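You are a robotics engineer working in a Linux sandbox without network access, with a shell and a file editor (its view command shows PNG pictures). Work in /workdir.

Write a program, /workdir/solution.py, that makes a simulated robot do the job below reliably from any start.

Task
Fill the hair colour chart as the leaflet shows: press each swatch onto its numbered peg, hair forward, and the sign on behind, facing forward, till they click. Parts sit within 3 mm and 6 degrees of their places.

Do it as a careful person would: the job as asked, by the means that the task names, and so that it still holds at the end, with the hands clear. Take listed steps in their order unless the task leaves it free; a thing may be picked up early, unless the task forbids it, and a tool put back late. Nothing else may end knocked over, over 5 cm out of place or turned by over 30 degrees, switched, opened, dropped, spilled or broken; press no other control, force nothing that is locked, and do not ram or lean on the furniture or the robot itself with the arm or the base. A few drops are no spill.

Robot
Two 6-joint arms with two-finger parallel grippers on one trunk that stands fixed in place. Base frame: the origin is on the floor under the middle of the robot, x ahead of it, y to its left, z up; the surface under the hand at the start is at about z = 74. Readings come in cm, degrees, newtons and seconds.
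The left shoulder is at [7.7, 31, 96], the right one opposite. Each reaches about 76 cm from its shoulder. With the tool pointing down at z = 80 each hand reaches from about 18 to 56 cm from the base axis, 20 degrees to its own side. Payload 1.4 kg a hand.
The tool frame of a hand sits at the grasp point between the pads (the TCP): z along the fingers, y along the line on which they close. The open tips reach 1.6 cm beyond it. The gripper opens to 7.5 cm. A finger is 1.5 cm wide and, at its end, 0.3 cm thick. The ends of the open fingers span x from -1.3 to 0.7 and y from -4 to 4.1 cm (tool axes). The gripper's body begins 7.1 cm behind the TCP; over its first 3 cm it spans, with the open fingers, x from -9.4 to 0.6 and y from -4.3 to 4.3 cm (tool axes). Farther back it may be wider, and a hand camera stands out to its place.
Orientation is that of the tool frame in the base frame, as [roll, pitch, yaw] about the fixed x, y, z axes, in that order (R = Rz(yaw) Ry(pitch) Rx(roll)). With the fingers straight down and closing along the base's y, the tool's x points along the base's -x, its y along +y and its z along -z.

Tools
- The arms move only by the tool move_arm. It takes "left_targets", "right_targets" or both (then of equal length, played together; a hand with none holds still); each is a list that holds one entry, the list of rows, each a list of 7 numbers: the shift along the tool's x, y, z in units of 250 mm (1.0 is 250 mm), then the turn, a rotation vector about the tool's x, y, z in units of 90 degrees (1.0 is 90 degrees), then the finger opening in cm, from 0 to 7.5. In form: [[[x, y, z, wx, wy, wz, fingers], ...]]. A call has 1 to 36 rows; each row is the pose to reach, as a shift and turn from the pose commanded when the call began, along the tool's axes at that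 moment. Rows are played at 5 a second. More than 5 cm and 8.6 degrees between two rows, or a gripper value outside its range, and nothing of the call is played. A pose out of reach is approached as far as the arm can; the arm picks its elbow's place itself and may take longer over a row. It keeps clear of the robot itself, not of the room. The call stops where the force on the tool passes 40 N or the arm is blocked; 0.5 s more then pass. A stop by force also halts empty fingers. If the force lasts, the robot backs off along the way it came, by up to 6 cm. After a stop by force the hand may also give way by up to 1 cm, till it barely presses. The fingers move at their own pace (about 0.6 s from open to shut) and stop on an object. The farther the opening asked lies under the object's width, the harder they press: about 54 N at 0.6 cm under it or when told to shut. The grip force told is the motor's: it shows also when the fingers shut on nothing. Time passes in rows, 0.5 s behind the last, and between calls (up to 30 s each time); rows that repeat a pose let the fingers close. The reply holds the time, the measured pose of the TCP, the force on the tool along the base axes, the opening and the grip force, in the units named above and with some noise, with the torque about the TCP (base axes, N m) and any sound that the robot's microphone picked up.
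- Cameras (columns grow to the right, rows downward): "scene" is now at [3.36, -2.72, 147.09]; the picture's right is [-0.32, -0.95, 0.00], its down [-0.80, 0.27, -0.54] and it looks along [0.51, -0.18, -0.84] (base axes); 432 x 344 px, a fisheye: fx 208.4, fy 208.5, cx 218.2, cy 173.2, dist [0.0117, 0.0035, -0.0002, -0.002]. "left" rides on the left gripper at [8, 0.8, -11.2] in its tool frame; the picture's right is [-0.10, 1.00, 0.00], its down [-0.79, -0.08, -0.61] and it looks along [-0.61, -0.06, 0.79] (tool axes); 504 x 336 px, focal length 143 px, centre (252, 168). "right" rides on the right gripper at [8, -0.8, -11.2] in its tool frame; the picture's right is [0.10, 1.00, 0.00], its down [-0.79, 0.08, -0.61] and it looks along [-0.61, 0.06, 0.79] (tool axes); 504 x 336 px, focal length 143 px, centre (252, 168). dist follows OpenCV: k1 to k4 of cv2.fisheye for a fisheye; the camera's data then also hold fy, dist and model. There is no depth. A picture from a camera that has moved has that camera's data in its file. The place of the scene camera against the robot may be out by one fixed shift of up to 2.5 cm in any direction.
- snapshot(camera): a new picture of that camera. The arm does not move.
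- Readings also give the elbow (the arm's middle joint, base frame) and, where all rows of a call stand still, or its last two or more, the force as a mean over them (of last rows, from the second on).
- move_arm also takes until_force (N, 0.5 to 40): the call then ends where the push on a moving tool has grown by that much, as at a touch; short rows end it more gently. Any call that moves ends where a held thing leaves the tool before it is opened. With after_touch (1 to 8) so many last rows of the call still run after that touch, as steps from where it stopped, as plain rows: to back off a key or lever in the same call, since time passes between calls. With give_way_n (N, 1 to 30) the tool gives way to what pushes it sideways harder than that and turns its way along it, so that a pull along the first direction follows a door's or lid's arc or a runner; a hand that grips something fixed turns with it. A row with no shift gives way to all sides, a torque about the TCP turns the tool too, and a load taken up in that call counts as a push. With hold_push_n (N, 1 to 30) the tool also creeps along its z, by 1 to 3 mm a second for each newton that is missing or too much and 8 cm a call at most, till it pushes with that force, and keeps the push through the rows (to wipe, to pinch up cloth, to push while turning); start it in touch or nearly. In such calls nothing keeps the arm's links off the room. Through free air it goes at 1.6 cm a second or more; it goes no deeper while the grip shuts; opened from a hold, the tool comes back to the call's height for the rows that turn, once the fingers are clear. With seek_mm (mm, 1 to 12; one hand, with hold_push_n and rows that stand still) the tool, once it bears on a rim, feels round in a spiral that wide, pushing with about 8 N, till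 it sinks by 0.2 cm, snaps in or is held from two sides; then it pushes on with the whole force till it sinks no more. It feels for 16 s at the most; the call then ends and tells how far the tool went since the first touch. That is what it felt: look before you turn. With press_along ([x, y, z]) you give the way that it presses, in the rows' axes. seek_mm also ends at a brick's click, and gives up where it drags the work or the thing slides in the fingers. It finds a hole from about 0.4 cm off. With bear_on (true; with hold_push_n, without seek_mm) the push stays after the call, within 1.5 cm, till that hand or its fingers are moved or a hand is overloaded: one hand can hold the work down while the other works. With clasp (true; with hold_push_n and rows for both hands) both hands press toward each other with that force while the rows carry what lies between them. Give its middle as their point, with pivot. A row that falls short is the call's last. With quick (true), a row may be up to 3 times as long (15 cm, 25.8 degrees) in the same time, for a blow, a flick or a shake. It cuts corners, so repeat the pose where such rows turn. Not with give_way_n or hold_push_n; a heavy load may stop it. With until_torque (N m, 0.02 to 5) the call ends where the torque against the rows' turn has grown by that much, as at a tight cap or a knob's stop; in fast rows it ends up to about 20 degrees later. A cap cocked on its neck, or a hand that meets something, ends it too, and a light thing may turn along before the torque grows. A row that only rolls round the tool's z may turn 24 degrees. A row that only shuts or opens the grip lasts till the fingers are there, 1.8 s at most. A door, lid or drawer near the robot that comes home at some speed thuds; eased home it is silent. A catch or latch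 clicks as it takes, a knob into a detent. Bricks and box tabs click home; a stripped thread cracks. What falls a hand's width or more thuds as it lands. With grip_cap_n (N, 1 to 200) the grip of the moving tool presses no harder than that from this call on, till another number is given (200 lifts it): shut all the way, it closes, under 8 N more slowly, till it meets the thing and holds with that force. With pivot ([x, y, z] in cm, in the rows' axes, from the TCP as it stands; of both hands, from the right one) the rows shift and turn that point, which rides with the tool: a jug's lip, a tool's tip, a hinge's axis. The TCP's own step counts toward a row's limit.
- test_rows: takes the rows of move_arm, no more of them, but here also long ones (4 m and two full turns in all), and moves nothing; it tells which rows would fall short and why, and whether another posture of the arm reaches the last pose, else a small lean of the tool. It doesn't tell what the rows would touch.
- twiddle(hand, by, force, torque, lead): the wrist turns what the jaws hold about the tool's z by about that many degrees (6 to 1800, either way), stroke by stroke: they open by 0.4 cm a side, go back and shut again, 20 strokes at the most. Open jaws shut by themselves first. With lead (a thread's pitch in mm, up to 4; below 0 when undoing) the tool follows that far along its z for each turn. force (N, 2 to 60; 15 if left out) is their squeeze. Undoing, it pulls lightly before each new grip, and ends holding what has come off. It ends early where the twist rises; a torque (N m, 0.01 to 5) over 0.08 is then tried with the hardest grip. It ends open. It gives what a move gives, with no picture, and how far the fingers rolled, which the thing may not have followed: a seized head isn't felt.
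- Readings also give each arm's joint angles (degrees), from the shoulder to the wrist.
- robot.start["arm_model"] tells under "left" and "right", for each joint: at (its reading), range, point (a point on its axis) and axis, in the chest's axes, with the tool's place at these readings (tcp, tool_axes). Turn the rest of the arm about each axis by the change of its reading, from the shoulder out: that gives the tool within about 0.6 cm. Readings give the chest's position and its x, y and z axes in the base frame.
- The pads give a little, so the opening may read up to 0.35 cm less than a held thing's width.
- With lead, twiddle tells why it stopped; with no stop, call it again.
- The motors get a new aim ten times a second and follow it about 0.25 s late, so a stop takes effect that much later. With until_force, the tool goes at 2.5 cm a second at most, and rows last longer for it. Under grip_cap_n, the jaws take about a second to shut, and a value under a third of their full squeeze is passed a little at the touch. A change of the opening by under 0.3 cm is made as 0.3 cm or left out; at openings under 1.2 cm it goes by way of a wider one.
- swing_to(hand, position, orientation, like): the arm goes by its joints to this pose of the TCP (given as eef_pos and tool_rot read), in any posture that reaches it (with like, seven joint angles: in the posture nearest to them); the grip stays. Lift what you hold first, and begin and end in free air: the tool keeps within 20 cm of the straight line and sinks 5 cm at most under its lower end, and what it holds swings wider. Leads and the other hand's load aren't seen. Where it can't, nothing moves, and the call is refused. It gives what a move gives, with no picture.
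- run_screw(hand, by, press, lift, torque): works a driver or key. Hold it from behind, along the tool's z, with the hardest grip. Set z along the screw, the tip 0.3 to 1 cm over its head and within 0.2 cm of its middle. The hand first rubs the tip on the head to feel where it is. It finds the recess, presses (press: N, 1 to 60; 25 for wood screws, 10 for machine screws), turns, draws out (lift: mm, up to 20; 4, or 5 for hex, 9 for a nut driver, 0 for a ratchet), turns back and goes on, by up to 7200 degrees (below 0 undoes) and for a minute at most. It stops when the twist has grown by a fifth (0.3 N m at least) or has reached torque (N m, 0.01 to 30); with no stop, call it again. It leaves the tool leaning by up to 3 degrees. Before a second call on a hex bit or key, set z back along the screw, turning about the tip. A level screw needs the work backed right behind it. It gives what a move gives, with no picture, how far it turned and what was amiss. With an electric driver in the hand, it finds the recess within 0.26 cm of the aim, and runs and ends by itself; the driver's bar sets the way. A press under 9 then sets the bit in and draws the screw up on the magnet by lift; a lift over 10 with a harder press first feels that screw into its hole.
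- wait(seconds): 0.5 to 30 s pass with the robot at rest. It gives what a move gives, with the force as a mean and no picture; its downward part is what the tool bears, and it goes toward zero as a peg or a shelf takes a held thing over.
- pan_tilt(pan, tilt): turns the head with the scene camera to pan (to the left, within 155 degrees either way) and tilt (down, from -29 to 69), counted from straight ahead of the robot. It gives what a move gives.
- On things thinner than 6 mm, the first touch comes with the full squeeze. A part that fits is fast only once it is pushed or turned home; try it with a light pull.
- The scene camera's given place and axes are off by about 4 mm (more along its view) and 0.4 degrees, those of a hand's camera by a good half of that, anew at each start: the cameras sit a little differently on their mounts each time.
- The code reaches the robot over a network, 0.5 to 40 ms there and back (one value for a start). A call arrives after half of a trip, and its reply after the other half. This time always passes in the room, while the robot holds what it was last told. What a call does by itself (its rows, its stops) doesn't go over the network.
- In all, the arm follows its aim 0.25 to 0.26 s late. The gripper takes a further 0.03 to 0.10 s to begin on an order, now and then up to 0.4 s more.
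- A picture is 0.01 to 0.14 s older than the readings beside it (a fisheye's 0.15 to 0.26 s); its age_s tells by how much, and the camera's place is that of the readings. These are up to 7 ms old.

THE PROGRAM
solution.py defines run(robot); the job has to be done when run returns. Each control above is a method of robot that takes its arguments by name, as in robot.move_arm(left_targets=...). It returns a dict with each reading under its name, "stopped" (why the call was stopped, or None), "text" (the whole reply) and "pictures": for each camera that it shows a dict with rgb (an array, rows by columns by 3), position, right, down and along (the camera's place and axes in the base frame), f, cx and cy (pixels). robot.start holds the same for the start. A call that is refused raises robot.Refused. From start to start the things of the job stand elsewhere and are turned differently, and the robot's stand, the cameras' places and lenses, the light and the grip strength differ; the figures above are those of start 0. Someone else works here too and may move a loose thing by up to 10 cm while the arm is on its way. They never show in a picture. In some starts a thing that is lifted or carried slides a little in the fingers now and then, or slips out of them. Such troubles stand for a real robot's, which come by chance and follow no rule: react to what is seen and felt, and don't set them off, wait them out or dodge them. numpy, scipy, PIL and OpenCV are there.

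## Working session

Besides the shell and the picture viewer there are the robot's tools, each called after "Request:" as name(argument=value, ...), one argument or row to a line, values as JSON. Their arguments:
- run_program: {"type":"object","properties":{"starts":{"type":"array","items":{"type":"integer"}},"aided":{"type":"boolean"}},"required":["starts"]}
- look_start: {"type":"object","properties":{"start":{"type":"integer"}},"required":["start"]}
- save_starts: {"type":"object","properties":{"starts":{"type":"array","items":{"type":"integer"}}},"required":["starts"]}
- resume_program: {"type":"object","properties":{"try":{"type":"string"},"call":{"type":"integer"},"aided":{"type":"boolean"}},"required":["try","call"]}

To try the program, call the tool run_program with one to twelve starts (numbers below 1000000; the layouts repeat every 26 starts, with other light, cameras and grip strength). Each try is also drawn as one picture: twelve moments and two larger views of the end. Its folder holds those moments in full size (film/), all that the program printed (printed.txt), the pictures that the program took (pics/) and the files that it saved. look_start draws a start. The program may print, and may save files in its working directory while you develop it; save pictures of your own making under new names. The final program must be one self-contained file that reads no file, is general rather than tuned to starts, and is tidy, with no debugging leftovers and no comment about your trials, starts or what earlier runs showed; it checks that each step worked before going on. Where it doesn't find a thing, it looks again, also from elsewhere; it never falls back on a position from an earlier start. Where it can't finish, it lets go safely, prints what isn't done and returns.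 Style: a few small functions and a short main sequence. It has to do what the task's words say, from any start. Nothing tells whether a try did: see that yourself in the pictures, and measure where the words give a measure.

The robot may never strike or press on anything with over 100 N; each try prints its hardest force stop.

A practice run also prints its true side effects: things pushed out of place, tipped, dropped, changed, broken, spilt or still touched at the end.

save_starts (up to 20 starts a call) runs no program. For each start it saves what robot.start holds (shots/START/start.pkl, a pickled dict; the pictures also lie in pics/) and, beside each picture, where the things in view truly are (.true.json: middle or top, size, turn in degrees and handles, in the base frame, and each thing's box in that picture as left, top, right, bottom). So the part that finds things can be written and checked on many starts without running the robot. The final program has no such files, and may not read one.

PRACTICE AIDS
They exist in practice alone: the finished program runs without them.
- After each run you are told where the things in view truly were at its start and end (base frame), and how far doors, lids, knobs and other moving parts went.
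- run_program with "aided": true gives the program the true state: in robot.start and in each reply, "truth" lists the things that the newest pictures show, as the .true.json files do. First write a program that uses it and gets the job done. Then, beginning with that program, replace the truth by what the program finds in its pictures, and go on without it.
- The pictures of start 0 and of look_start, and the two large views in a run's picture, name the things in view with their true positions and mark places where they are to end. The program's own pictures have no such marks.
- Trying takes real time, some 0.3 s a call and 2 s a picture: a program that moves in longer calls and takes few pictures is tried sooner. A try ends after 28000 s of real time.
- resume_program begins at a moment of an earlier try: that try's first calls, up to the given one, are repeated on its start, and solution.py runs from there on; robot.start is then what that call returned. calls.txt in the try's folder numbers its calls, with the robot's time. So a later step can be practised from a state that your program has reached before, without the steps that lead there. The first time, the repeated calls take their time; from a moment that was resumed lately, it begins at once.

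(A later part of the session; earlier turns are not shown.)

```bash
cd /workdir/dev; cat p3_*.py p4_*.py p5_*.py
```

```text
# ---------------------------------------------------------------- one arm

STIFFNESS = np.array([1.2, 1.2, 1.2, 0.17, 0.17, 0.17])        # N m per degree
FRICTION = np.array([0.23, 0.8, 0.58, 0.44, 0.46, 0.4])         # degrees by which a joint trails its aim
MOUNT_SPREAD = (0.15, 0.15, 0.15, 0.2, 0.2, 0.3)
# Calibration: base pose (6), joint zeros (6), sag of three joints per N m, play of the base joint.
ERROR_SPREAD = np.array([0.15, 0.15, 0.05, 2.5, 2.5, 0.4, 1, 0.7, 0.7, 3, 3, 3, 0.06, 0.06, 0.15, 0.1])
ERROR_MEAN = np.array([0] * 12 + [0.07, 0.05, 0.05, 0.22])


def yielding(q):
    """Degrees by which each joint's aim must lead it, per newton that the tool is to exert."""
    return np.degrees(jacobian(q).T) / 100 / STIFFNESS[:, None]


def camera_pose(picture):
    axes = np.array([picture["right"], picture["down"], picture["along"]], float).T
    return pose(np.degrees(Rotation.from_matrix(axes).as_rotvec()), picture["position"])


class Arm:
    """Moves by joint angles, making up for the joints' friction and for what the readings miss."""

    def __init__(self, robot, side):
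        self.robot, self.side = robot, side
        self.home = at(6, 30 * SIDES[side], 96)
        self.error = ERROR_MEAN.astype(float)
        self.q, self.lag, self.clicks = None, 0.0, 0
        self.load, self.held = None, None       # the part held, and its pose in the tool frame
        self.as_taken, self.trusted, self.slides, self.parked = None, False, 0, False
        self.read(robot.start)
        self.aim, self.grip = self.q, self.opening
        self.mount = inv(self.home @ forward(self.q)) @ camera_pose(robot.start["pictures"][side])

    def read(self, reply):
        a, sign = np.array(reply[self.side + "_joint angles"]), SIDES[self.side]
        q = np.array([-sign * a[0], a[1], a[3], a[4], -sign * (a[5] - 90), -sign * a[6]])
        miss = reply[self.side + "_eef_pos"] - (self.home @ forward(q))[:3, 3]
        q = q + np.linalg.pinv(jacobian(q), 0.05) @ miss
        if self.q is not None:
            self.lag = np.clip(self.lag - (q[0] - self.q[0]) / max(self.error[15], 0.05), -1, 1)
        self.q, self.opening, self.reply = q, reply[self.side + "_width"], reply
        self.clicks += sum(str(reply.get("heard")).count(sound) for sound in ("snap", "click"))

    def flex(self, q, error):
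        """True joint angles less the read ones, without the base joint's play."""
        return error[6:12] + np.r_[0, error[12:15] * weight_torques(q)[1:4], 0, 0]

    def true_pose(self, q, lag=0.0, error=None):
        error = self.error if error is None else error
        angles = q + self.flex(q, error) + np.eye(6)[0] * lag * error[15]
        return self.home @ from_vector(error[:6]) @ forward(angles)

    @property
    def tool(self):
        return self.true_pose(self.q, self.lag)

    def joints_for(self, T):
        """Joint readings at which the tool is truly at T (one pose or a stack)."""
        q = inverse(inv(self.home @ from_vector(self.error[:6])) @ T)
        return q - self.flex(q if q.ndim == 1 else np.array([0, 50, 60, 60, 0, 0]), self.error)

    def play(self, aims, grip=None):
        """Send joint aims to the motors, as rows no longer than the robot takes."""
        self.grip, self.parked = self.grip if grip is None else float(np.clip(grip, 0, 7.5)), False
        path = [self.aim]
        for aim in np.clip(aims, JOINT_LOW - 1, JOINT_HIGH + 1):
            distance, angle = gap(forward(path[-1]), forward(aim))
            count = 1 + int(max(distance / 3.5, angle / 6, np.abs(aim - path[-1]).max() / 6))
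            path += list(np.linspace(path[-1], aim, count + 1)[1:])
        for first in range(1, len(path), 36):
            chunk = path[first:first + 36]
            steps = [to_vector(inv(forward(self.aim)) @ forward(aim)) for aim in chunk]
            rows = [[*map(float, v[3:] / 25), *map(float, v[:3] / 90), self.grip] for v in steps]
            self.read(self.robot.move_arm(**{self.side + "_targets": [rows]}))
            self.aim = self.q if self.reply["stopped"] else chunk[-1]
            if self.reply["stopped"]:
                raise Setback(f"the {self.side} arm was stopped: {self.reply['stopped']}")

    def drag(self, step):
        """How far the aim must lead the joints to move them by this step."""
        friction = FRICTION * (1 + 0.06 * np.eye(6)[1] * (weight_torques(self.q)[1] - 10))
        return friction * np.clip(step / 0.08, -1, 1)

    def glide(self, path, grip=None, hold=1, force=(0, 0, 0)):
        """Move through joint positions, bearing with this force (N) on whatever is in touch."""
        if joint_margin(path[-1], JOINT_LOW) < -2.5:
            raise Setback(f"the {self.side} arm cannot reach that far")
        lead = yielding(path[-1]) @ force
        aims = [q + lead + self.drag(q - previous) for q, previous in zip(path, [self.q, *path])]
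        self.play(aims + aims[-1:] * hold, grip)

    def joints_to(self, T):
        """Like joints_for, but taking up the base joint's play from where it is now."""
        q = self.joints_for(T)
        step = q[0] - (self.q[0] + self.lag * self.error[15])
        q[0] = self.q[0] if abs(step) < 0.05 else q[0] + np.sign(step) * self.error[15]
        return q

    def within_reach(self, T):
        """T, drawn towards the arm's base as far as the elbow needs."""
        inward = (self.home - T)[:2, 3] / np.linalg.norm((self.home - T)[:2, 3])
        poses = at(*np.outer(inward, np.arange(0, 12, 0.2))) @ T
        return poses[np.argmax(self.joints_for(poses)[:, 2] > EASY_LOW[2] + 3)]

    def straight(self, T, grip=None, step=1.5):
        """Move the tool along a straight line."""
        start = self.tool
        v = to_vector(inv(start) @ T)
        count = 1 + int(max(np.linalg.norm(v[3:]) / step, np.linalg.norm(v[:3]) / (3 * step)))
        self.glide([self.joints_to(start @ from_vector(v * k / count)) for k in range(1, count + 1)], grip, 0)

    def rise(self, height):
        self.straight(self.within_reach(at(z=height) @ self.tool))

    def settle(self, T, tolerance, tries=4):
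        """Close in on T; tells whether the tool got near it."""
        for attempt in range(tries):
            distance, angle = gap(self.tool, T)
            if distance < tolerance and angle < 1:
                break
            if attempt > 1 and distance > 0.4:
                self.rest()
            self.straight(T)
        return gap(self.tool, T)[0] < 0.5

    def set_grip(self, opening):
        self.play([self.q] * 4, opening)

    def rest(self):
        """Tell the robot the present pose outright, so that rows count from a known aim."""
        T = self.home @ forward(self.q)
        angles = Rotation.from_matrix(T[:3, :3]).as_euler("xyz", degrees=True)
        self.aim = self.q
        self.read(self.robot.swing_to(hand=self.side, position=T[:3, 3].tolist(), orientation=angles.tolist(),
                                      like=self.reply[self.side + "_joint angles"]))

    def look(self, masked=True):
        self.play([self.q])
        if self.q[2] < EASY_LOW[2] + 6:      # the camera of a stretched arm is slow to come to rest
            self.read(self.robot.wait(seconds=2))
        view = View(self.robot.snapshot(camera=self.side)["pictures"][self.side], self.tool @ self.mount)
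        return view.without([carry(self.tool, hull) for hull in gripper_hulls(self.opening)] if masked else [])

    def find_fingers(self):
        """Correct the camera's mount by where it sees the fingers."""
        fit = self.look(masked=False).fit(self.tool, finger_edges(self.opening), MOUNT_SPREAD, reaches=(6, 4, 3, 2, 1.5))
        if fit.share > 0.75:
            self.mount = inv(fit.pose) @ self.tool @ self.mount
        return fit.share > 0.75

    def calibrate(self, sightings):
        """Fit the arm's errors to (joints, play, true tool pose) triples; returns each one's misfit."""
        def misfits(error):
            return np.array([to_vector(inv(self.true_pose(q, lag, error)) @ T) for q, lag, T in sightings])

        def residuals(error):
            return np.r_[(misfits(error) / (0.15, 0.15, 0.15, 0.07, 0.07, 0.07)).ravel(), (error - ERROR_MEAN) / ERROR_SPREAD]

        self.error = least_squares(residuals, self.error, loss="soft_l1", f_scale=1.5, max_nfev=20).x
        return np.linalg.norm(misfits(self.error)[:, 3:], axis=1)



# ---------------------------------------------------------------- finding things by their colours

TABLE_COLOUR, WHITE, CLIP_COLOUR = (105, 125, 140), (184, 189, 185), (150, 156, 155)
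SIGN_DARK, SIGN_FACE = (26, 29, 34), (58, 50, 57)
HAIR_COLOURS = dict(zip(SWATCHES, (
    (38, 42, 45), (64, 50, 44), (122, 69, 48), (130, 105, 54), (155, 155, 132), (90, 98, 104),
    (104, 38, 43), (152, 92, 115), (68, 50, 98), (42, 58, 113), (36, 100, 102), (58, 95, 48))))
CELL = 0.25
MAP_POINTS = np.dstack(np.meshgrid(np.arange(95, 15, -CELL), np.arange(62, -62, -CELL), indexing="ij"))


def map_cells(points):
    """Column and row of points on the map of the table."""
    return (MAP_POINTS[0, 0] - points[..., :2])[..., ::-1] / CELL


def shade(rgb):
    """Colour coordinates in which light and shadow count less than hue."""
    return np.log(np.asarray(rgb, np.float32) + 15) @ np.float32([[0.7, -0.4, 0.15], [-0.7, -0.4, 0.15], [0, 0.8, 0.15]])


def unlike(a, b):
    """From 0 for equal shades to 1 for quite different ones."""
    d = np.square(a - b).sum(-1)
    return d / (d + 0.15 ** 2)


def from_above(picture, drop):
    """The head camera's fisheye picture, redrawn as a pinhole view straight down."""
    lens = at(z=-drop) @ camera_pose(picture)
    x, y, z = lens[:3, 3]
    ahead, left = np.moveaxis(MAP_POINTS, -1, 0)
    rays = carry(inv(lens), np.dstack([ahead, left, 0 * left + TABLE_Z]))
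    off_axis = np.linalg.norm(rays[..., :2], axis=-1, keepdims=True)
    angle = np.arctan2(off_axis, rays[..., 2:])
    angle = angle * np.polyval([*picture["dist"][::-1], 1], angle ** 2)
    pixels = rays[..., :2] / off_axis * angle * (picture["f"], picture["fy"]) + (picture["cx"] - 0.5, picture["cy"] - 0.5)
    column, row = map_cells(np.array([x, y])) + 0.5
    redrawn = {"rgb": sample(np.asarray(picture["rgb"], np.float32), pixels), "f": (z - TABLE_Z) / CELL, "cx": column, "cy": row}
    return View(redrawn, at(x, y, z, -90) @ pose((180, 0, 0)))


def even_shades(view):
    """The view's shades with the camera's tint and the fall of light taken out by the table's colour."""
    shades, table = shade(view.rgb), shade(TABLE_COLOUR)
    u, v = np.meshgrid(*(np.linspace(-1, 1, n, dtype=np.float32) for n in view.grey.shape[::-1]))
    terms = np.dstack([u ** 0, u, v, u * u, u * v, v * v])
    some, seen = terms[::6, ::6][view.hidden[::6, ::6] == 0], shades[::6, ::6][view.hidden[::6, ::6] == 0] - table
    trust = np.exp(-np.square(seen / 0.2).sum(-1))
    for stiffness, width in ((1e4, 0.1), (1e4, 0.06), (3, 0.05), (0.3, 0.04), (0.3, 0.04)):
        weighted = some.T * trust
        drift = np.linalg.solve(weighted @ some + np.diag([1e-3] + [stiffness] * 5), weighted @ seen)
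        trust = np.exp(-np.square((seen - some @ drift) / width).sum(-1))
    return shades - terms @ drift.astype(np.float32)


def box_patches(foot, size, colours, pitch):
    """Rows of point (3), normal times area (3) and shade (3); colours go -x, +x, -y, +y, -z, +z."""
    counts = np.maximum(np.round(np.divide(size, pitch)), 1)
    rows = []
    for (axis, sign), colour in zip(itertools.product(range(3), (-1, 1)), colours):
        points = grid(*([sign / 2] if a == axis else (np.arange(n) + 0.5) / n - 0.5 for a, n in enumerate(counts)))
        normal = np.eye(3)[axis] * sign * np.prod(size) / size[axis] / len(points)
        rows += [[*((point + (0, 0, 0.5)) * size + foot), *normal, *shade(colour)] for point in points]
    return np.array(rows)


def patches(name):
    if name == SIGN:
        return np.vstack([box_patches((0, 0, 0), SIGN_FOOT, [SIGN_DARK] * 6, 2),
                          box_patches((0, 0, SIGN_FOOT[2]), SIGN_PANEL, [WHITE, WHITE, SIGN_FACE] + [WHITE] * 3, 2)])
    hair = [[x * width + HAIR_SWEEP[name] * (-y - 0.9), y, 1.1, 0, 0, 0.8, *shade(HAIR_COLOURS[name])] for x in (-1, 1)
            for y, width in ((-1.8, 0.3), (-2.6, 0.45), (-3.4, 0.6), (-4.2, 0.6), (-5, 0.5), (-5.7, 0.3))]
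    return np.vstack([box_patches((0, 0, 0), CLIP_SIZE, [CLIP_COLOUR] * 6, (0.9, 0.9, 1.8)), hair])


class Colours:
    """A view's colours, set against the bare table and board."""

    def __init__(self, view, board):
        self.view, shades = view, even_shades(view)
        on_board = view.covered([carry(board, corners((0, 0, 0), (*BOARD_SIZE[:2], 0)))])[..., None] > 0
        self.oddness = unlike(shades, np.where(on_board, shade(WHITE), shade(TABLE_COLOUR)))
        self.layers = np.dstack([shades, self.oddness])

    def likeness(self, name, poses):
        """How much better the part at each pose explains the picture than its absence does (at best 1)."""
        model, scores = patches(name), []
        for chunk in np.array_split(poses, 1 + len(poses) * len(model) // 200000):
            rays = carry(inv(chunk), [self.view.camera[:3, 3]]) - model[:, :3]
            area = np.maximum((rays * model[:, 3:6]).sum(-1), 0) / np.linalg.norm(rays, axis=-1)
            pixels = self.view.project(chunk, model[:, :3])
            seen = sample(self.layers, pixels)
            gain = (seen[..., 3] - unlike(seen[..., :3], model[:, 6:])) * self.view.shows(pixels)
            scores.append((gain * area).sum(-1) / area.sum(-1))
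        return np.concatenate(scores)

    def refine(self, name, T, searches):
        """The likeliest pose near T and its likeness; each search is a shift, a turn and a number of steps."""
        for search in searches:
            poses = around(T, *search)
            scores = self.likeness(name, poses)
            T = poses[np.argmax(scores)]
        return T, scores.max()

    def hair_name(self, name, T):
        """The swatch whose colour is nearest to that of the hair lying as this one would at T."""
        seen = np.median(sample(self.layers, self.view.project(T, patches(name)[-12:, :3]))[:, :3], axis=0)
        return min(SWATCHES, key=lambda other: unlike(seen, shade(HAIR_COLOURS[other])))


# ---------------------------------------------------------------- what lies where

HEAD_VIEWS = ((0, 55), (14, 50), (-14, 50))


def disk(diameter):
    return cv2.getStructuringElement(cv2.MORPH_ELLIPSE, (round(diameter / CELL) | 1,) * 2)


def clearance(heights, points):
    """How far the lowest of each set of points lies above a height map."""
    column, row = np.moveaxis(np.clip(np.round(map_cells(points)), 0, np.subtract(heights.shape[::-1], 1)).astype(int), -1, 0)
    return (points[..., 2] - heights[row, column]).min(-1)


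class Table:
    """The poses of the board and the loose parts, and the room that other things take."""

    def __init__(self):
        self.board, self.parts, self.filled = None, {}, []
        self.pulled, self.pulls, self.head_drop = np.zeros(2), 0, None
        self.foreign = np.zeros(MAP_POINTS.shape[:2], bool)

    def place(self, name):
        return self.board @ at(*PLACES[name])

    def board_hull(self):
        return carry(self.board, corners((0, 0, -BOARD_SIZE[2]), BOARD_SIZE))

    def hulls(self, but=None):
        poses = {**self.parts, **{name: self.place(name) for name in self.filled}}
        return [hull for name, T in poses.items() if name != but for hull in part_hulls(name, T)]

    def heights(self, but=None, board=True):
        """A height map; foreign things at the back (the leaflet) count as rising steeply."""
        depth = cv2.distanceTransform(np.uint8(self.foreign & (MAP_POINTS[..., 0] > 60)), cv2.DIST_L2, 3) * CELL
        heights, hulls = np.float32(TABLE_Z + np.minimum(3 * depth, 27)), self.hulls(but)
        if board and self.board is not None:
            hulls.append(self.board_hull())
        for hull in sorted(hulls, key=lambda hull: hull[:, 2].max()):
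            cv2.fillConvexPoly(heights, cv2.convexHull(np.round(map_cells(hull)).astype(np.int32)), float(hull[:, 2].max()))
        return heights

    def survey(self, picture, wanted):
        """Update the board's and the wanted parts' poses from a picture of the head camera."""
        if self.head_drop is None:      # the board's size tells how high the camera truly is
            self.head_drop = self.find_board(from_above(picture, 0), 1.5)[2, 3] - BOARD_Z
        view = from_above(picture, self.head_drop)
        self.board = levelled(self.find_board(view, 0.01), BOARD_Z)
        colours = Colours(view, self.board)
        known, self.parts = self.parts, {}
        if SIGN in wanted:
            self.mask_foreign(colours, 11)
            self.find_sign(colours)
        self.mask_foreign(colours, 5.5)
        self.find_swatches(colours, [name for name in wanted if name != SIGN])
        for name, T in self.parts.items():
            if name in known and np.less(gap(known[name], T), (1.0, 15)).all():
                self.parts[name] = known[name]

    def find_board(self, view, height_spread):
        x, y, yaw = grid(np.arange(26, 70), np.arange(-30, 31), np.arange(0, 180, 4)).T
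        poses, outline = at(x, y, BOARD_Z, yaw), box_edges((0, 0, 0), (*BOARD_SIZE[:2], 0), None, -1, 4, 1, (2, 1))
        ways = poses[np.argmax(view.edge_scores(poses, outline, 3))] @ at(yaw=np.array([0, 180]))
        if self.filled:
            ways = [min(ways, key=lambda T: gap(T, self.board)[1])]
        fits = [view.fit(T, board_edges(view.eye(T), self.filled), (0.01, 0.01, 3, 1, 1, height_spread),
                         reaches=(5, 4, 3, 2, 2)) for T in ways]
        fit = max(fits, key=lambda fit: fit.share)
        if fit.share < 0.5:
            raise Setback("the board is not in sight")
        return fit.pose

    def mask_foreign(self, colours, width):
        """Mask the parts known so far, and all unknown things wider than this."""
        view = colours.view
        odd = cv2.morphologyEx(np.uint8(colours.oddness > 0.4), cv2.MORPH_CLOSE, disk(0.7))
        foreign = cv2.morphologyEx(odd & ~view.covered(self.hulls() + [self.board_hull()], 7), cv2.MORPH_OPEN, disk(width))
        view.hidden, self.foreign = view.covered(self.hulls(), 5) | cv2.dilate(foreign, disk(0.7)), foreign > 0

    def odd_spots(self, colours, pitch):
        """Points of the table or board where the picture shows something else."""
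        view, step = colours.view, round(pitch / CELL)
        points = np.dstack([MAP_POINTS, np.full(MAP_POINTS.shape[:2], TABLE_Z + 1)])[::step, ::step]
        pixels = view.project(np.eye(4), points)
        points = points[(sample(colours.oddness, pixels) > 0.2) & view.shows(pixels) & (points[..., 0] > 20) & (np.abs(points[..., 1]) < 57)]
        on_board = (np.abs(carry(inv(self.board), points)[:, :2]) < np.divide(BOARD_SIZE[:2], 2)).all(1)
        return np.c_[points[:, :2], np.where(on_board, BOARD_Z, TABLE_Z)]

    def find_sign(self, colours):
        spots = self.odd_spots(colours, 1.5)
        poses = at(*spots.T[..., None], np.arange(0, 360, 15)).reshape(-1, 4, 4)
        best = poses[np.argmax(colours.likeness(SIGN, poses))]
        T, score = colours.refine(SIGN, best, ((1.5, 12, 3), (0.5, 4, 3)))
        if score > 0.25:
            self.parts[SIGN] = T

    def find_swatches(self, colours, names):
        """Give each name its likeliest spot, the surest first; the board's print can deceive."""
        middles = at(*self.odd_spots(colours, 0.75).T[..., None], np.arange(0, 360, 15)).reshape(-1, 4, 4)
        poses = middles @ at(y=3)
        scores = np.array([colours.likeness(name, poses) - 0.15 * (poses[:, 2, 3] > TABLE_Z) for name in names])
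        while scores.size and scores.max() > 0.08:
            index, best = np.unravel_index(np.argmax(scores), scores.shape)
            T = self.parts[names[index]] = colours.refine(names[index], poses[best], ((0.6, 12, 3),))[0]
            taken = carry(T, [(0, y, 0) for y in (0, -2, -4, -5.5)])[:, None, :2]
            scores[index] = -1
            for ends in (middles, poses):
                scores[:, np.linalg.norm(ends[:, :2, 3] - taken, axis=-1).min(0) < 1.7] = -1
```

```bash
cd /workdir/dev; cat p6_*.py p8_*.py hook.py mk.sh
```

```text
# ---------------------------------------------------------------- choosing grasps
# A grasp is the tool's pose in a part's frame. Tilting the hand about its closing line gives reach.
# For taking up only, it may also lean or be skewed: the part then turns into line with the pads.

DOWN = pose((0, 180, 0))
Grip = namedtuple("Grip", "along flip tilt lean skew", defaults=(0, 0))
SWATCH_GRIPS = [Grip(0, flip, tilt) for flip in (0, 180) for tilt in (-25, -15, -5, 5, 15, 25, 30, 35, 40)]
SIGN_GRIPS = [Grip(along, flip, tilt) for along in (-6, -2.5, 0, 2.5, 6) for flip in (0, 180) for tilt in (-20, 0, 15, 30)]
SWATCH_SLANTS = [(lean, skew) for lean in span(24, 8) for skew in span(20, 10)]
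SIGN_SLANTS = [(lean, 0) for lean in span(60, 5) if abs(lean) not in (5, 10)]
OPENING = {False: 4.4, True: 2.6}       # on the way to a swatch, to the sign
WIDTH = {False: CLIP_SIZE[0], True: SIGN_PANEL[1]}
PINCH_HEIGHT = {False: 1.1, True: SIGN_HEIGHT - 1.5}
TRUNK_CLEARANCE = 19.5                  # the gripper stays this far ahead of the base
STAGING_SPOTS = at(*grid(np.arange(27, 57, 3), span(42, 3), [TABLE_Z], np.arange(0, 360, 30)).T)


def attitude(grip, yaw):
    return at(yaw=yaw + grip.skew) @ pose((grip.lean, 0, 0)) @ at(yaw=grip.flip) @ pose((0, -grip.tilt, 0)) @ DOWN


def hook(grip, tipped):
    """Tool pose and opening with the far pad over the top edge of the sign, which has tipped that far."""
    side, slant = np.sign(grip.lean), np.radians(abs(grip.lean) - tipped)
    overhang = min(1.8, 2.6 / (np.tan(slant) + 1e-6))
    opening = SIGN_PANEL[1] / np.cos(slant) + overhang * np.tan(slant) + 0.8
    heel = at(grip.along, -side * SIGN_FOOT[1] / 2) @ pose((side * tipped, 0, 0))
    edge = carry(heel, (0, side * (SIGN_FOOT[1] + SIGN_PANEL[1]) / 2, SIGN_HEIGHT))
    tips = edge + carry(pose((grip.lean, 0, 0)), (0, side * (0.15 - opening / 2), -overhang))
    return at(*tips) @ attitude(grip, 0) @ at(z=-1.6), opening


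def grasp(name, grip):
    """Tool pose and opening with which the hand arrives at a part."""
    if name == SIGN and grip.lean:
        return hook(grip, 0)
    if name == SIGN:
        return at(grip.along, 0, SIGN_HEIGHT - 2.4) @ attitude(grip, 0) @ at(z=-1.6), OPENING[True]
    R = attitude(grip, 90)
    lowest = carry(R, grid((-0.55, 0.6), (-2, 2), [1.6]))[:, 2].min()
    x, y, _ = carry(R, (-0.1, 0, 1))
    return at(-x, -y, (0.2 if grip.lean else 0.45) - lowest) @ R, OPENING[False]


def gripper_points(opening):
    """Points on the fingers, the gripper's body and its camera, in the tool frame."""
    fingers = [(x, side * (opening / 2 + y), z) for side in (-1, 1) for far, thick, z in
               ((-0.55, 0.3, 1.6), (-1.7, 0.55, 0), (-2.8, 0.85, -1.5), (-4.3, 1.7, -3.5)) for x in (far, 0.6) for y in (0, thick)]
    return np.vstack([fingers, grid((-9.4, -4.4, 0.6), (-4.5, 0, 4.5), [-7.1]), grid([-9.4, 0.6], (-5.5, 5.5), [-10]),
                      grid([9.7], span(3, 1.5), [-9.9]), grid([6.3, 11], (-3, 3), [-12.5])])


def part_points(name):
    """Points all over a part's underside."""
    if name == SIGN:
        return grid(span(8.5, 1.06), (-1.1, 1.1), [0])
    return np.vstack([grid(span(1.3, 1.3), (-0.9, 0.9), [0]), hair_hull(name)[::2]])


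def effort(arm, tools, opening, heights, spare=1.5):
    """A cost for each tool pose: it grows near joint limits and obstacles, and is infinite beyond."""
    margin = joint_margin(arm.joints_for(tools))
    costs, reached = np.full(margin.shape, np.inf), margin > spare
    points = carry(tools[reached], gripper_points(opening))
    room = np.minimum(clearance(heights, points), points[..., 0].min(-1) - TRUNK_CLEARANCE)
    costs[reached] = np.where(room > -1.8, 0.8 * np.clip(1 - margin[reached] / 12, 0, 1) + 2 * np.clip(0.15 - room, 0, 2), np.inf)
    return costs


def awkwardness(name, grip):
    return 0.5 * ((grip.tilt - 5) / 35) ** 2 + 0.01 * grip.along ** 2 + abs(grip.skew) / 25 + abs(grip.lean) / (30 if name == SIGN else 16)


def seating_effort(arm, name, places, grasps, heights):
    """Cost of pressing a part home with each grasp; the sign must be held between its pegs."""
    tools = places[..., None, :, :] @ grasps
    costs = sum(effort(arm, at(z=z) @ tools, WIDTH[name == SIGN] + 0.9, heights) for z in (0, 1.4)) / 2
    tilt, reach = np.degrees(np.arccos(-grasps[:, 2, 2])), np.linalg.norm((tools - arm.home)[..., :2, 3], axis=-1)
    weakness = 0.8 * (tilt / 40) ** 3 + 0.1 * np.clip(reach - 54, 0, None)
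    return np.where(np.abs(carry(grasps, [(0, 0, 1.6)])[:, 0, 0]) < 3.2, costs + weakness, np.inf)


class Route:
    """The cheapest ways for one part to its place, if need be by way of free spots on the table."""

    def __init__(self, arms, table, name):
        self.arms, self.name, self.place, self.heights = arms, name, table.place(name), table.heights(but=name)
        self.grips = SIGN_GRIPS if name == SIGN else SWATCH_GRIPS
        grasps = np.array([grasp(name, grip)[0] for grip in self.grips])
        taken = cv2.dilate(np.uint8((self.heights > TABLE_Z) | table.foreign), disk(3.5))
        self.spots = STAGING_SPOTS[clearance(TABLE_Z + taken, carry(STAGING_SPOTS, part_points(name))) > -0.5]
        unease = np.tile([awkwardness(name, grip) for grip in self.grips], len(arms))
        handling = np.hstack([self.staging_effort(arm, grasps) for arm in arms])
        self.from_hand = seating = np.hstack([seating_effort(arm, name, self.place, grasps, self.heights) for arm in arms])
        for _ in range(3):
            self.from_spot = 1.2 + (handling + unease + self.from_hand).min(1)
            self.from_hand = np.minimum(seating, (handling + self.from_spot[:, None]).min(0, initial=np.inf))

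    def staging_effort(self, arm, grasps):
        return effort(arm, self.spots[:, None] @ grasps, OPENING[self.name == SIGN], self.heights, spare=9)

    def first_grasp(self, T):
        """The arm and grip with which to take the part from T."""
        slants, best = SIGN_SLANTS if self.name == SIGN else SWATCH_SLANTS, (np.inf, None, None)
        for (arm, grip), onward in zip(itertools.product(self.arms, self.grips), self.from_hand):
            if onward < best[0]:
                grips = [grip._replace(lean=lean, skew=skew) for lean, skew in slants]
                tools, openings = zip(*(grasp(self.name, grip) for grip in grips))
                costs = onward + effort(arm, T @ np.array(tools), min(openings), self.heights) + [awkwardness(self.name, g) for g in grips]
                best = min(best, (costs.min(), arm, grips[np.argmin(costs)]), key=lambda option: option[0])
        if best[1] is None:
            raise Setback(f"no grasp brings the {self.name} to its place")
        return best[1:]

    def next_spot(self, arm, must_rest=False):
        """Where to set down what the arm holds, or None if it can go straight to its place."""
        grasps = inv(arm.held)[None]
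        way = np.linalg.norm(self.spots[:, :2, 3] - self.place[:2, 3], axis=1)
        costs = self.staging_effort(arm, grasps)[:, 0] + np.minimum(self.from_spot, 50) + 0.004 * way
        seating = np.inf if must_rest else seating_effort(arm, self.name, self.place, grasps, self.heights)[0]
        if min(seating, costs.min()) == np.inf:
            raise Setback(f"there is no room for the {self.name}")
        return None if seating < costs.min() + 0.5 else self.spots[np.argmin(costs)]


def board_shift(arms, table, names):
    """The least shift of the board that brings these parts' places well within reach."""
    shifts = grid(np.arange(0, -16, -1), span(8, 1))
    boards, bare = at(*shifts.T) @ table.board, np.full(table.foreign.shape, TABLE_Z)
    costs = 0.25 * np.linalg.norm(shifts, axis=1) + (1 + 3 * table.pulls) * shifts.any(1)
    for name in names:
        grasps = np.array([grasp(name, grip)[0] for grip in (SIGN_GRIPS if name == SIGN else SWATCH_GRIPS)])
        efforts = np.hstack([seating_effort(arm, name, boards @ at(*PLACES[name]), grasps, bare) for arm in arms]).min(1)
        costs += 4 * np.clip(efforts - 0.5, 0, 10)
    loose = np.vstack([carry(T, part_points(name)) for name, T in table.parts.items()] + [np.zeros((1, 3))])
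    intrusion = (np.divide(BOARD_SIZE[:2], 2) + 0.3 - np.abs(carry(inv(boards), loose)[..., :2])).min(-1).max(-1)
    overhang = 20 - carry(boards, corners((0, 0, 0), BOARD_SIZE))[..., 0].min(-1)
    return shifts[np.argmin(costs + 2 * np.clip(intrusion, 0, 3) + 2 * np.clip(overhang, 0, None))]


# ---------------------------------------------------------------- the job

def look_over(robot, arms, table, needed=()):
    """Park the arms and map the table, from further head positions if something is missing."""
    park(arms, table)
    wanted = [name for name in PLACES if name not in table.filled + [arm.load for arm in arms]]
    for pan, tilt in HEAD_VIEWS:
        robot.pan_tilt(pan=pan, tilt=tilt)
        robot.wait(seconds=0.5)
        with contextlib.suppress(Setback):
            table.survey(robot.snapshot(camera="scene")["pictures"]["scene"], wanted)
            if all(name in table.parts for name in needed if name in wanted):
                return
    raise Setback(f"the head camera does not find {', '.join(needed) or 'the board'}")


def back_off(arms, table):
    """After a setback: open a hand that holds nothing loose, and lift it clear."""
    for arm in arms:
        with contextlib.suppress(Setback):
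            if arm.load and arm.clicks:
                leave_seated(arm, table)
            if not holds(arm):
                arm.load = None
            if not arm.parked:
                arm.set_grip(0 if arm.load else max(arm.opening + 1, 3))
                arm.rise(5)


def persist(robot, arms, table, step, tries):
    """Run a step until it reports that it is done, looking the table over after each setback."""
    stale = False
    for _ in range(tries):
        try:
            if stale:
                look_over(robot, arms, table)
            stale = False
            if step():
                return True
        except (Setback, robot.Refused) as setback:
            print(f"Looking again: {setback}")
            back_off(arms, table)
            stale = True
    return False


def get_ready(robot, arms, table):
    look_over(robot, arms, table)
    board = table.board
    for arm in arms:
        calibrate(arm, table)
        park([arm], table)
    look_over(robot, arms, table)
    return gap(board, table.board)[0] < 0.6


def fetch(robot, arms, table, name):
    if name not in table.parts:
        look_over(robot, arms, table, [name])
    shift = board_shift(arms, table, [part for part in PLACES if part not in table.filled])
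    if shift.any() and table.pulls < 3:
        table.pulls += 1
        pull_board(arms, table, shift)
    else:
        arm, grip = Route(arms, table, name).first_grasp(table.parts[name])
        park([other for other in arms if other is not arm], table)
        pick(arm, table, name, grip)


def deliver(arm, arms, table):
    spot = Route(arms, table, arm.load).next_spot(arm, must_rest=not arm.trusted)
    if spot is not None:
        return set_down(arm, table, spot)
    seat(arm, table)
    if arm.clicks:
        leave_seated(arm, table)


def advance(robot, arms, table, name):
    """Bring a part one move nearer to its place; tells whether it now sits there."""
    if name not in table.filled:
        holder = next((arm for arm in arms if arm.load), None)
        deliver(holder, arms, table) if holder else fetch(robot, arms, table, name)
    return name in table.filled


def restore_board(arms, table):
    if np.linalg.norm(table.pulled) > 3.8:
        push_board_back(arms, table)
    return np.linalg.norm(table.pulled) <= 3.8


def run(robot):
    arms, table = [Arm(robot, side) for side in SIDES], Table()
    if persist(robot, arms, table, lambda: get_ready(robot, arms, table), 4):
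        for name in PLACES:
            if not persist(robot, arms, table, lambda: advance(robot, arms, table, name), 20):
                break
        persist(robot, arms, table, lambda: restore_board(arms, table), 4)
    park(arms, table)
    missing = [name for name in PLACES if name not in table.filled]
    print(f"Not done: {', '.join(missing)}" if missing else "The chart is complete.")


# ---- dev only
import pickle, time, traceback, os, sys
np.set_printoptions(precision=2, suppress=True, linewidth=190)
LOG = []; VIEWS = []; RB = [None]; TR = open('trace.txt', 'w', buffering=1)
def tr(*a): print(RB[0].n, *a, file=TR)
class Logged:
    def __init__(s, robot): s.robot = robot; s.start = robot.start; s.Refused = robot.Refused; s.truth = robot.start.get('truth'); s.n = 0
    def __getattr__(s, name):
        def call(**kw):
            r = getattr(s.robot, name)(**kw); s.n += 1
            if r.get('truth'): s.truth = list({**{t['name']: t for t in s.truth or []}, **{t['name']: t for t in r['truth']}}.values())
            LOG.append((name, kw, {k: v for k, v in r.items() if k not in ('pictures', 'truth')}))
            if r.get('heard') or r.get('stopped'): tr('   HEARD', r.get('heard'), r.get('stopped'))
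            return r
        return call
def thing(robot, name):
    return [t for t in robot.truth if name in t['name']][0]
def true_of(robot, name):
    t = thing(robot, name); T = at(*t['centre'], t['yaw'])
    return T @ (at(0, 0, .3) if name == 'board' else at(0, 0, -3.4) if name == 'sign' else at(0, 2.82, -.9))
def truly(name, rel=None):
    R = RB[0]
    try: T = true_of(R, name); B = true_of(R, 'board') @ at(*PLACES[name]) if rel else np.eye(4); return f"true{to_vector(inv(B) @ T)[[3, 4, 5, 2]]} tilt {thing(R, name)['tilt']}"
    except Exception: return ''
_look = Arm.look
def look(self, masked=True):
    v = _look(self, masked); f = sys._getframe(1); fn = f.f_code.co_name
    if fn == 'wrapped': fn = '?'
    VIEWS.append(dict(n=RB[0].n, side=self.side, camera=v.camera, tool=self.tool, opening=self.opening, load=self.load, held=self.held, by=fn, name=f.f_locals.get('name'), truth=RB[0].truth, q=self.q, trusted=self.trusted,
                      board=TB[0].board if TB else None, parts=dict(TB[0].parts) if TB else {}, filled=list(TB[0].filled) if TB else []))
    return v
Arm.look = look
TB = []; _ti = Table.__init__
def ti(self): _ti(self); TB.append(self)
Table.__init__ = ti
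FITS = []; _fit = View.fit
def fit(self, *a, **k): f = _fit(self, *a, **k); FITS.append(f); return f
View.fit = fit
def last(): return f'share {FITS[-1].share:.2f}/{FITS[-1].count}'
def wrap(name, before=None, after=None):
    f = globals().get(name)
    def wrapped(*a, **k):
        s = before(*a, **k) if before else None
        try: r = f(*a, **k)
        except Setback as e:
            if not hasattr(e, 'seen'): e.seen = 1; tr('  SETBACK in', name, e, last() if FITS else '')
            raise
        if after: after(r, s, *a, **k)
        return r
    if f: globals()[name] = wrapped
def rel(arm, place): return to_vector(inv(place) @ arm.tool @ arm.held)
wrap('calibrate', None, lambda r, s, arm, t: tr('calib', arm.side, arm.error))
wrap('look_over', None, lambda r, s, robot, arms, t, *a: tr('survey', t.board[:2, 3], round(yaw_of(t.board)), 'missing', [n for n in PLACES if n not in t.parts and n not in t.filled], 'off',
     [n for n in t.parts if robot.truth and any(n in x['name'] for x in robot.truth) and not np.less(gap(inv(t.board) @ t.parts[n], inv(true_of(robot, 'board')) @ true_of(robot, n)), (1.2, 15)).all()]))
wrap('pick', lambda arm, t, n, g: tr('PICK', n, arm.side, tuple(map(int, g))), lambda r, s, arm, t, n, g: tr(' held', arm.opening, to_vector(grasp(n, g._replace(lean=0, skew=0))[0] @ arm.held)) if arm.load else tr(' not taken'))
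wrap('see_part', lambda arm, t, n, search=False: t.parts[n], lambda r, s, arm, t, n, search=False: tr(' part', last(), to_vector(inv(s) @ r)[2:]))
wrap('see_load', lambda arm, *a, **k: arm.held, lambda r, s, arm, *a, **k: tr(' load', last(), to_vector(inv(s) @ arm.held), arm.opening, '' if arm.trusted else 'SLID'))
wrap('see_place', None, lambda r, s, arm, *a, **k: tr(' place', last(), rel(arm, r), truly(arm.load, 1)))
wrap('drop_onto_peg', lambda *a: RB[0].n, lambda r, s, arm, place, *a: tr(' DROP', r, 'calls', RB[0].n - s, rel(arm, place)))
wrap('press', lambda *a: RB[0].n, lambda r, s, arm, place, *a: tr(' PRESS', arm.clicks, 'calls', RB[0].n - s, rel(arm, place)))
wrap('seat', lambda arm, t: tr('SEAT', arm.load))
wrap('set_down', lambda arm, t, spot: tr('STAGE', arm.load, spot[:2, 3], round(yaw_of(spot))))
for _n in ('pull_board', 'push_board_back'): wrap(_n, lambda arms, t, *a: tr('BOARD', *a), lambda r, s, arms, t, *a: tr(' pulled', t.pulled, round(yaw_of(t.board))))
_mt = cv2.matchTemplate
def mt(*a):
    r = _mt(*a); tr('  match', round(float(r[12:17].max()), 2), 'best', round(float(r.max()), 2), int(r.argmax()) - 14); return r
cv2.matchTemplate = mt
wrap('advance'); wrap('get_ready')
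_run = run
def run(robot):
    RB[0] = Logged(robot)
    try: _run(RB[0])
    finally: pickle.dump(LOG, open('log.pkl', 'wb')); pickle.dump(VIEWS, open('views.pkl', 'wb'))
_print = print
def print(*a, **k):
    if 'file' in k or not str(a[0]).startswith('Looking'): _print(*a, **k)
    else: tr('!!', *a)
#!/bin/bash
cd /workdir/dev; cat "$@" > ../solution.py
```

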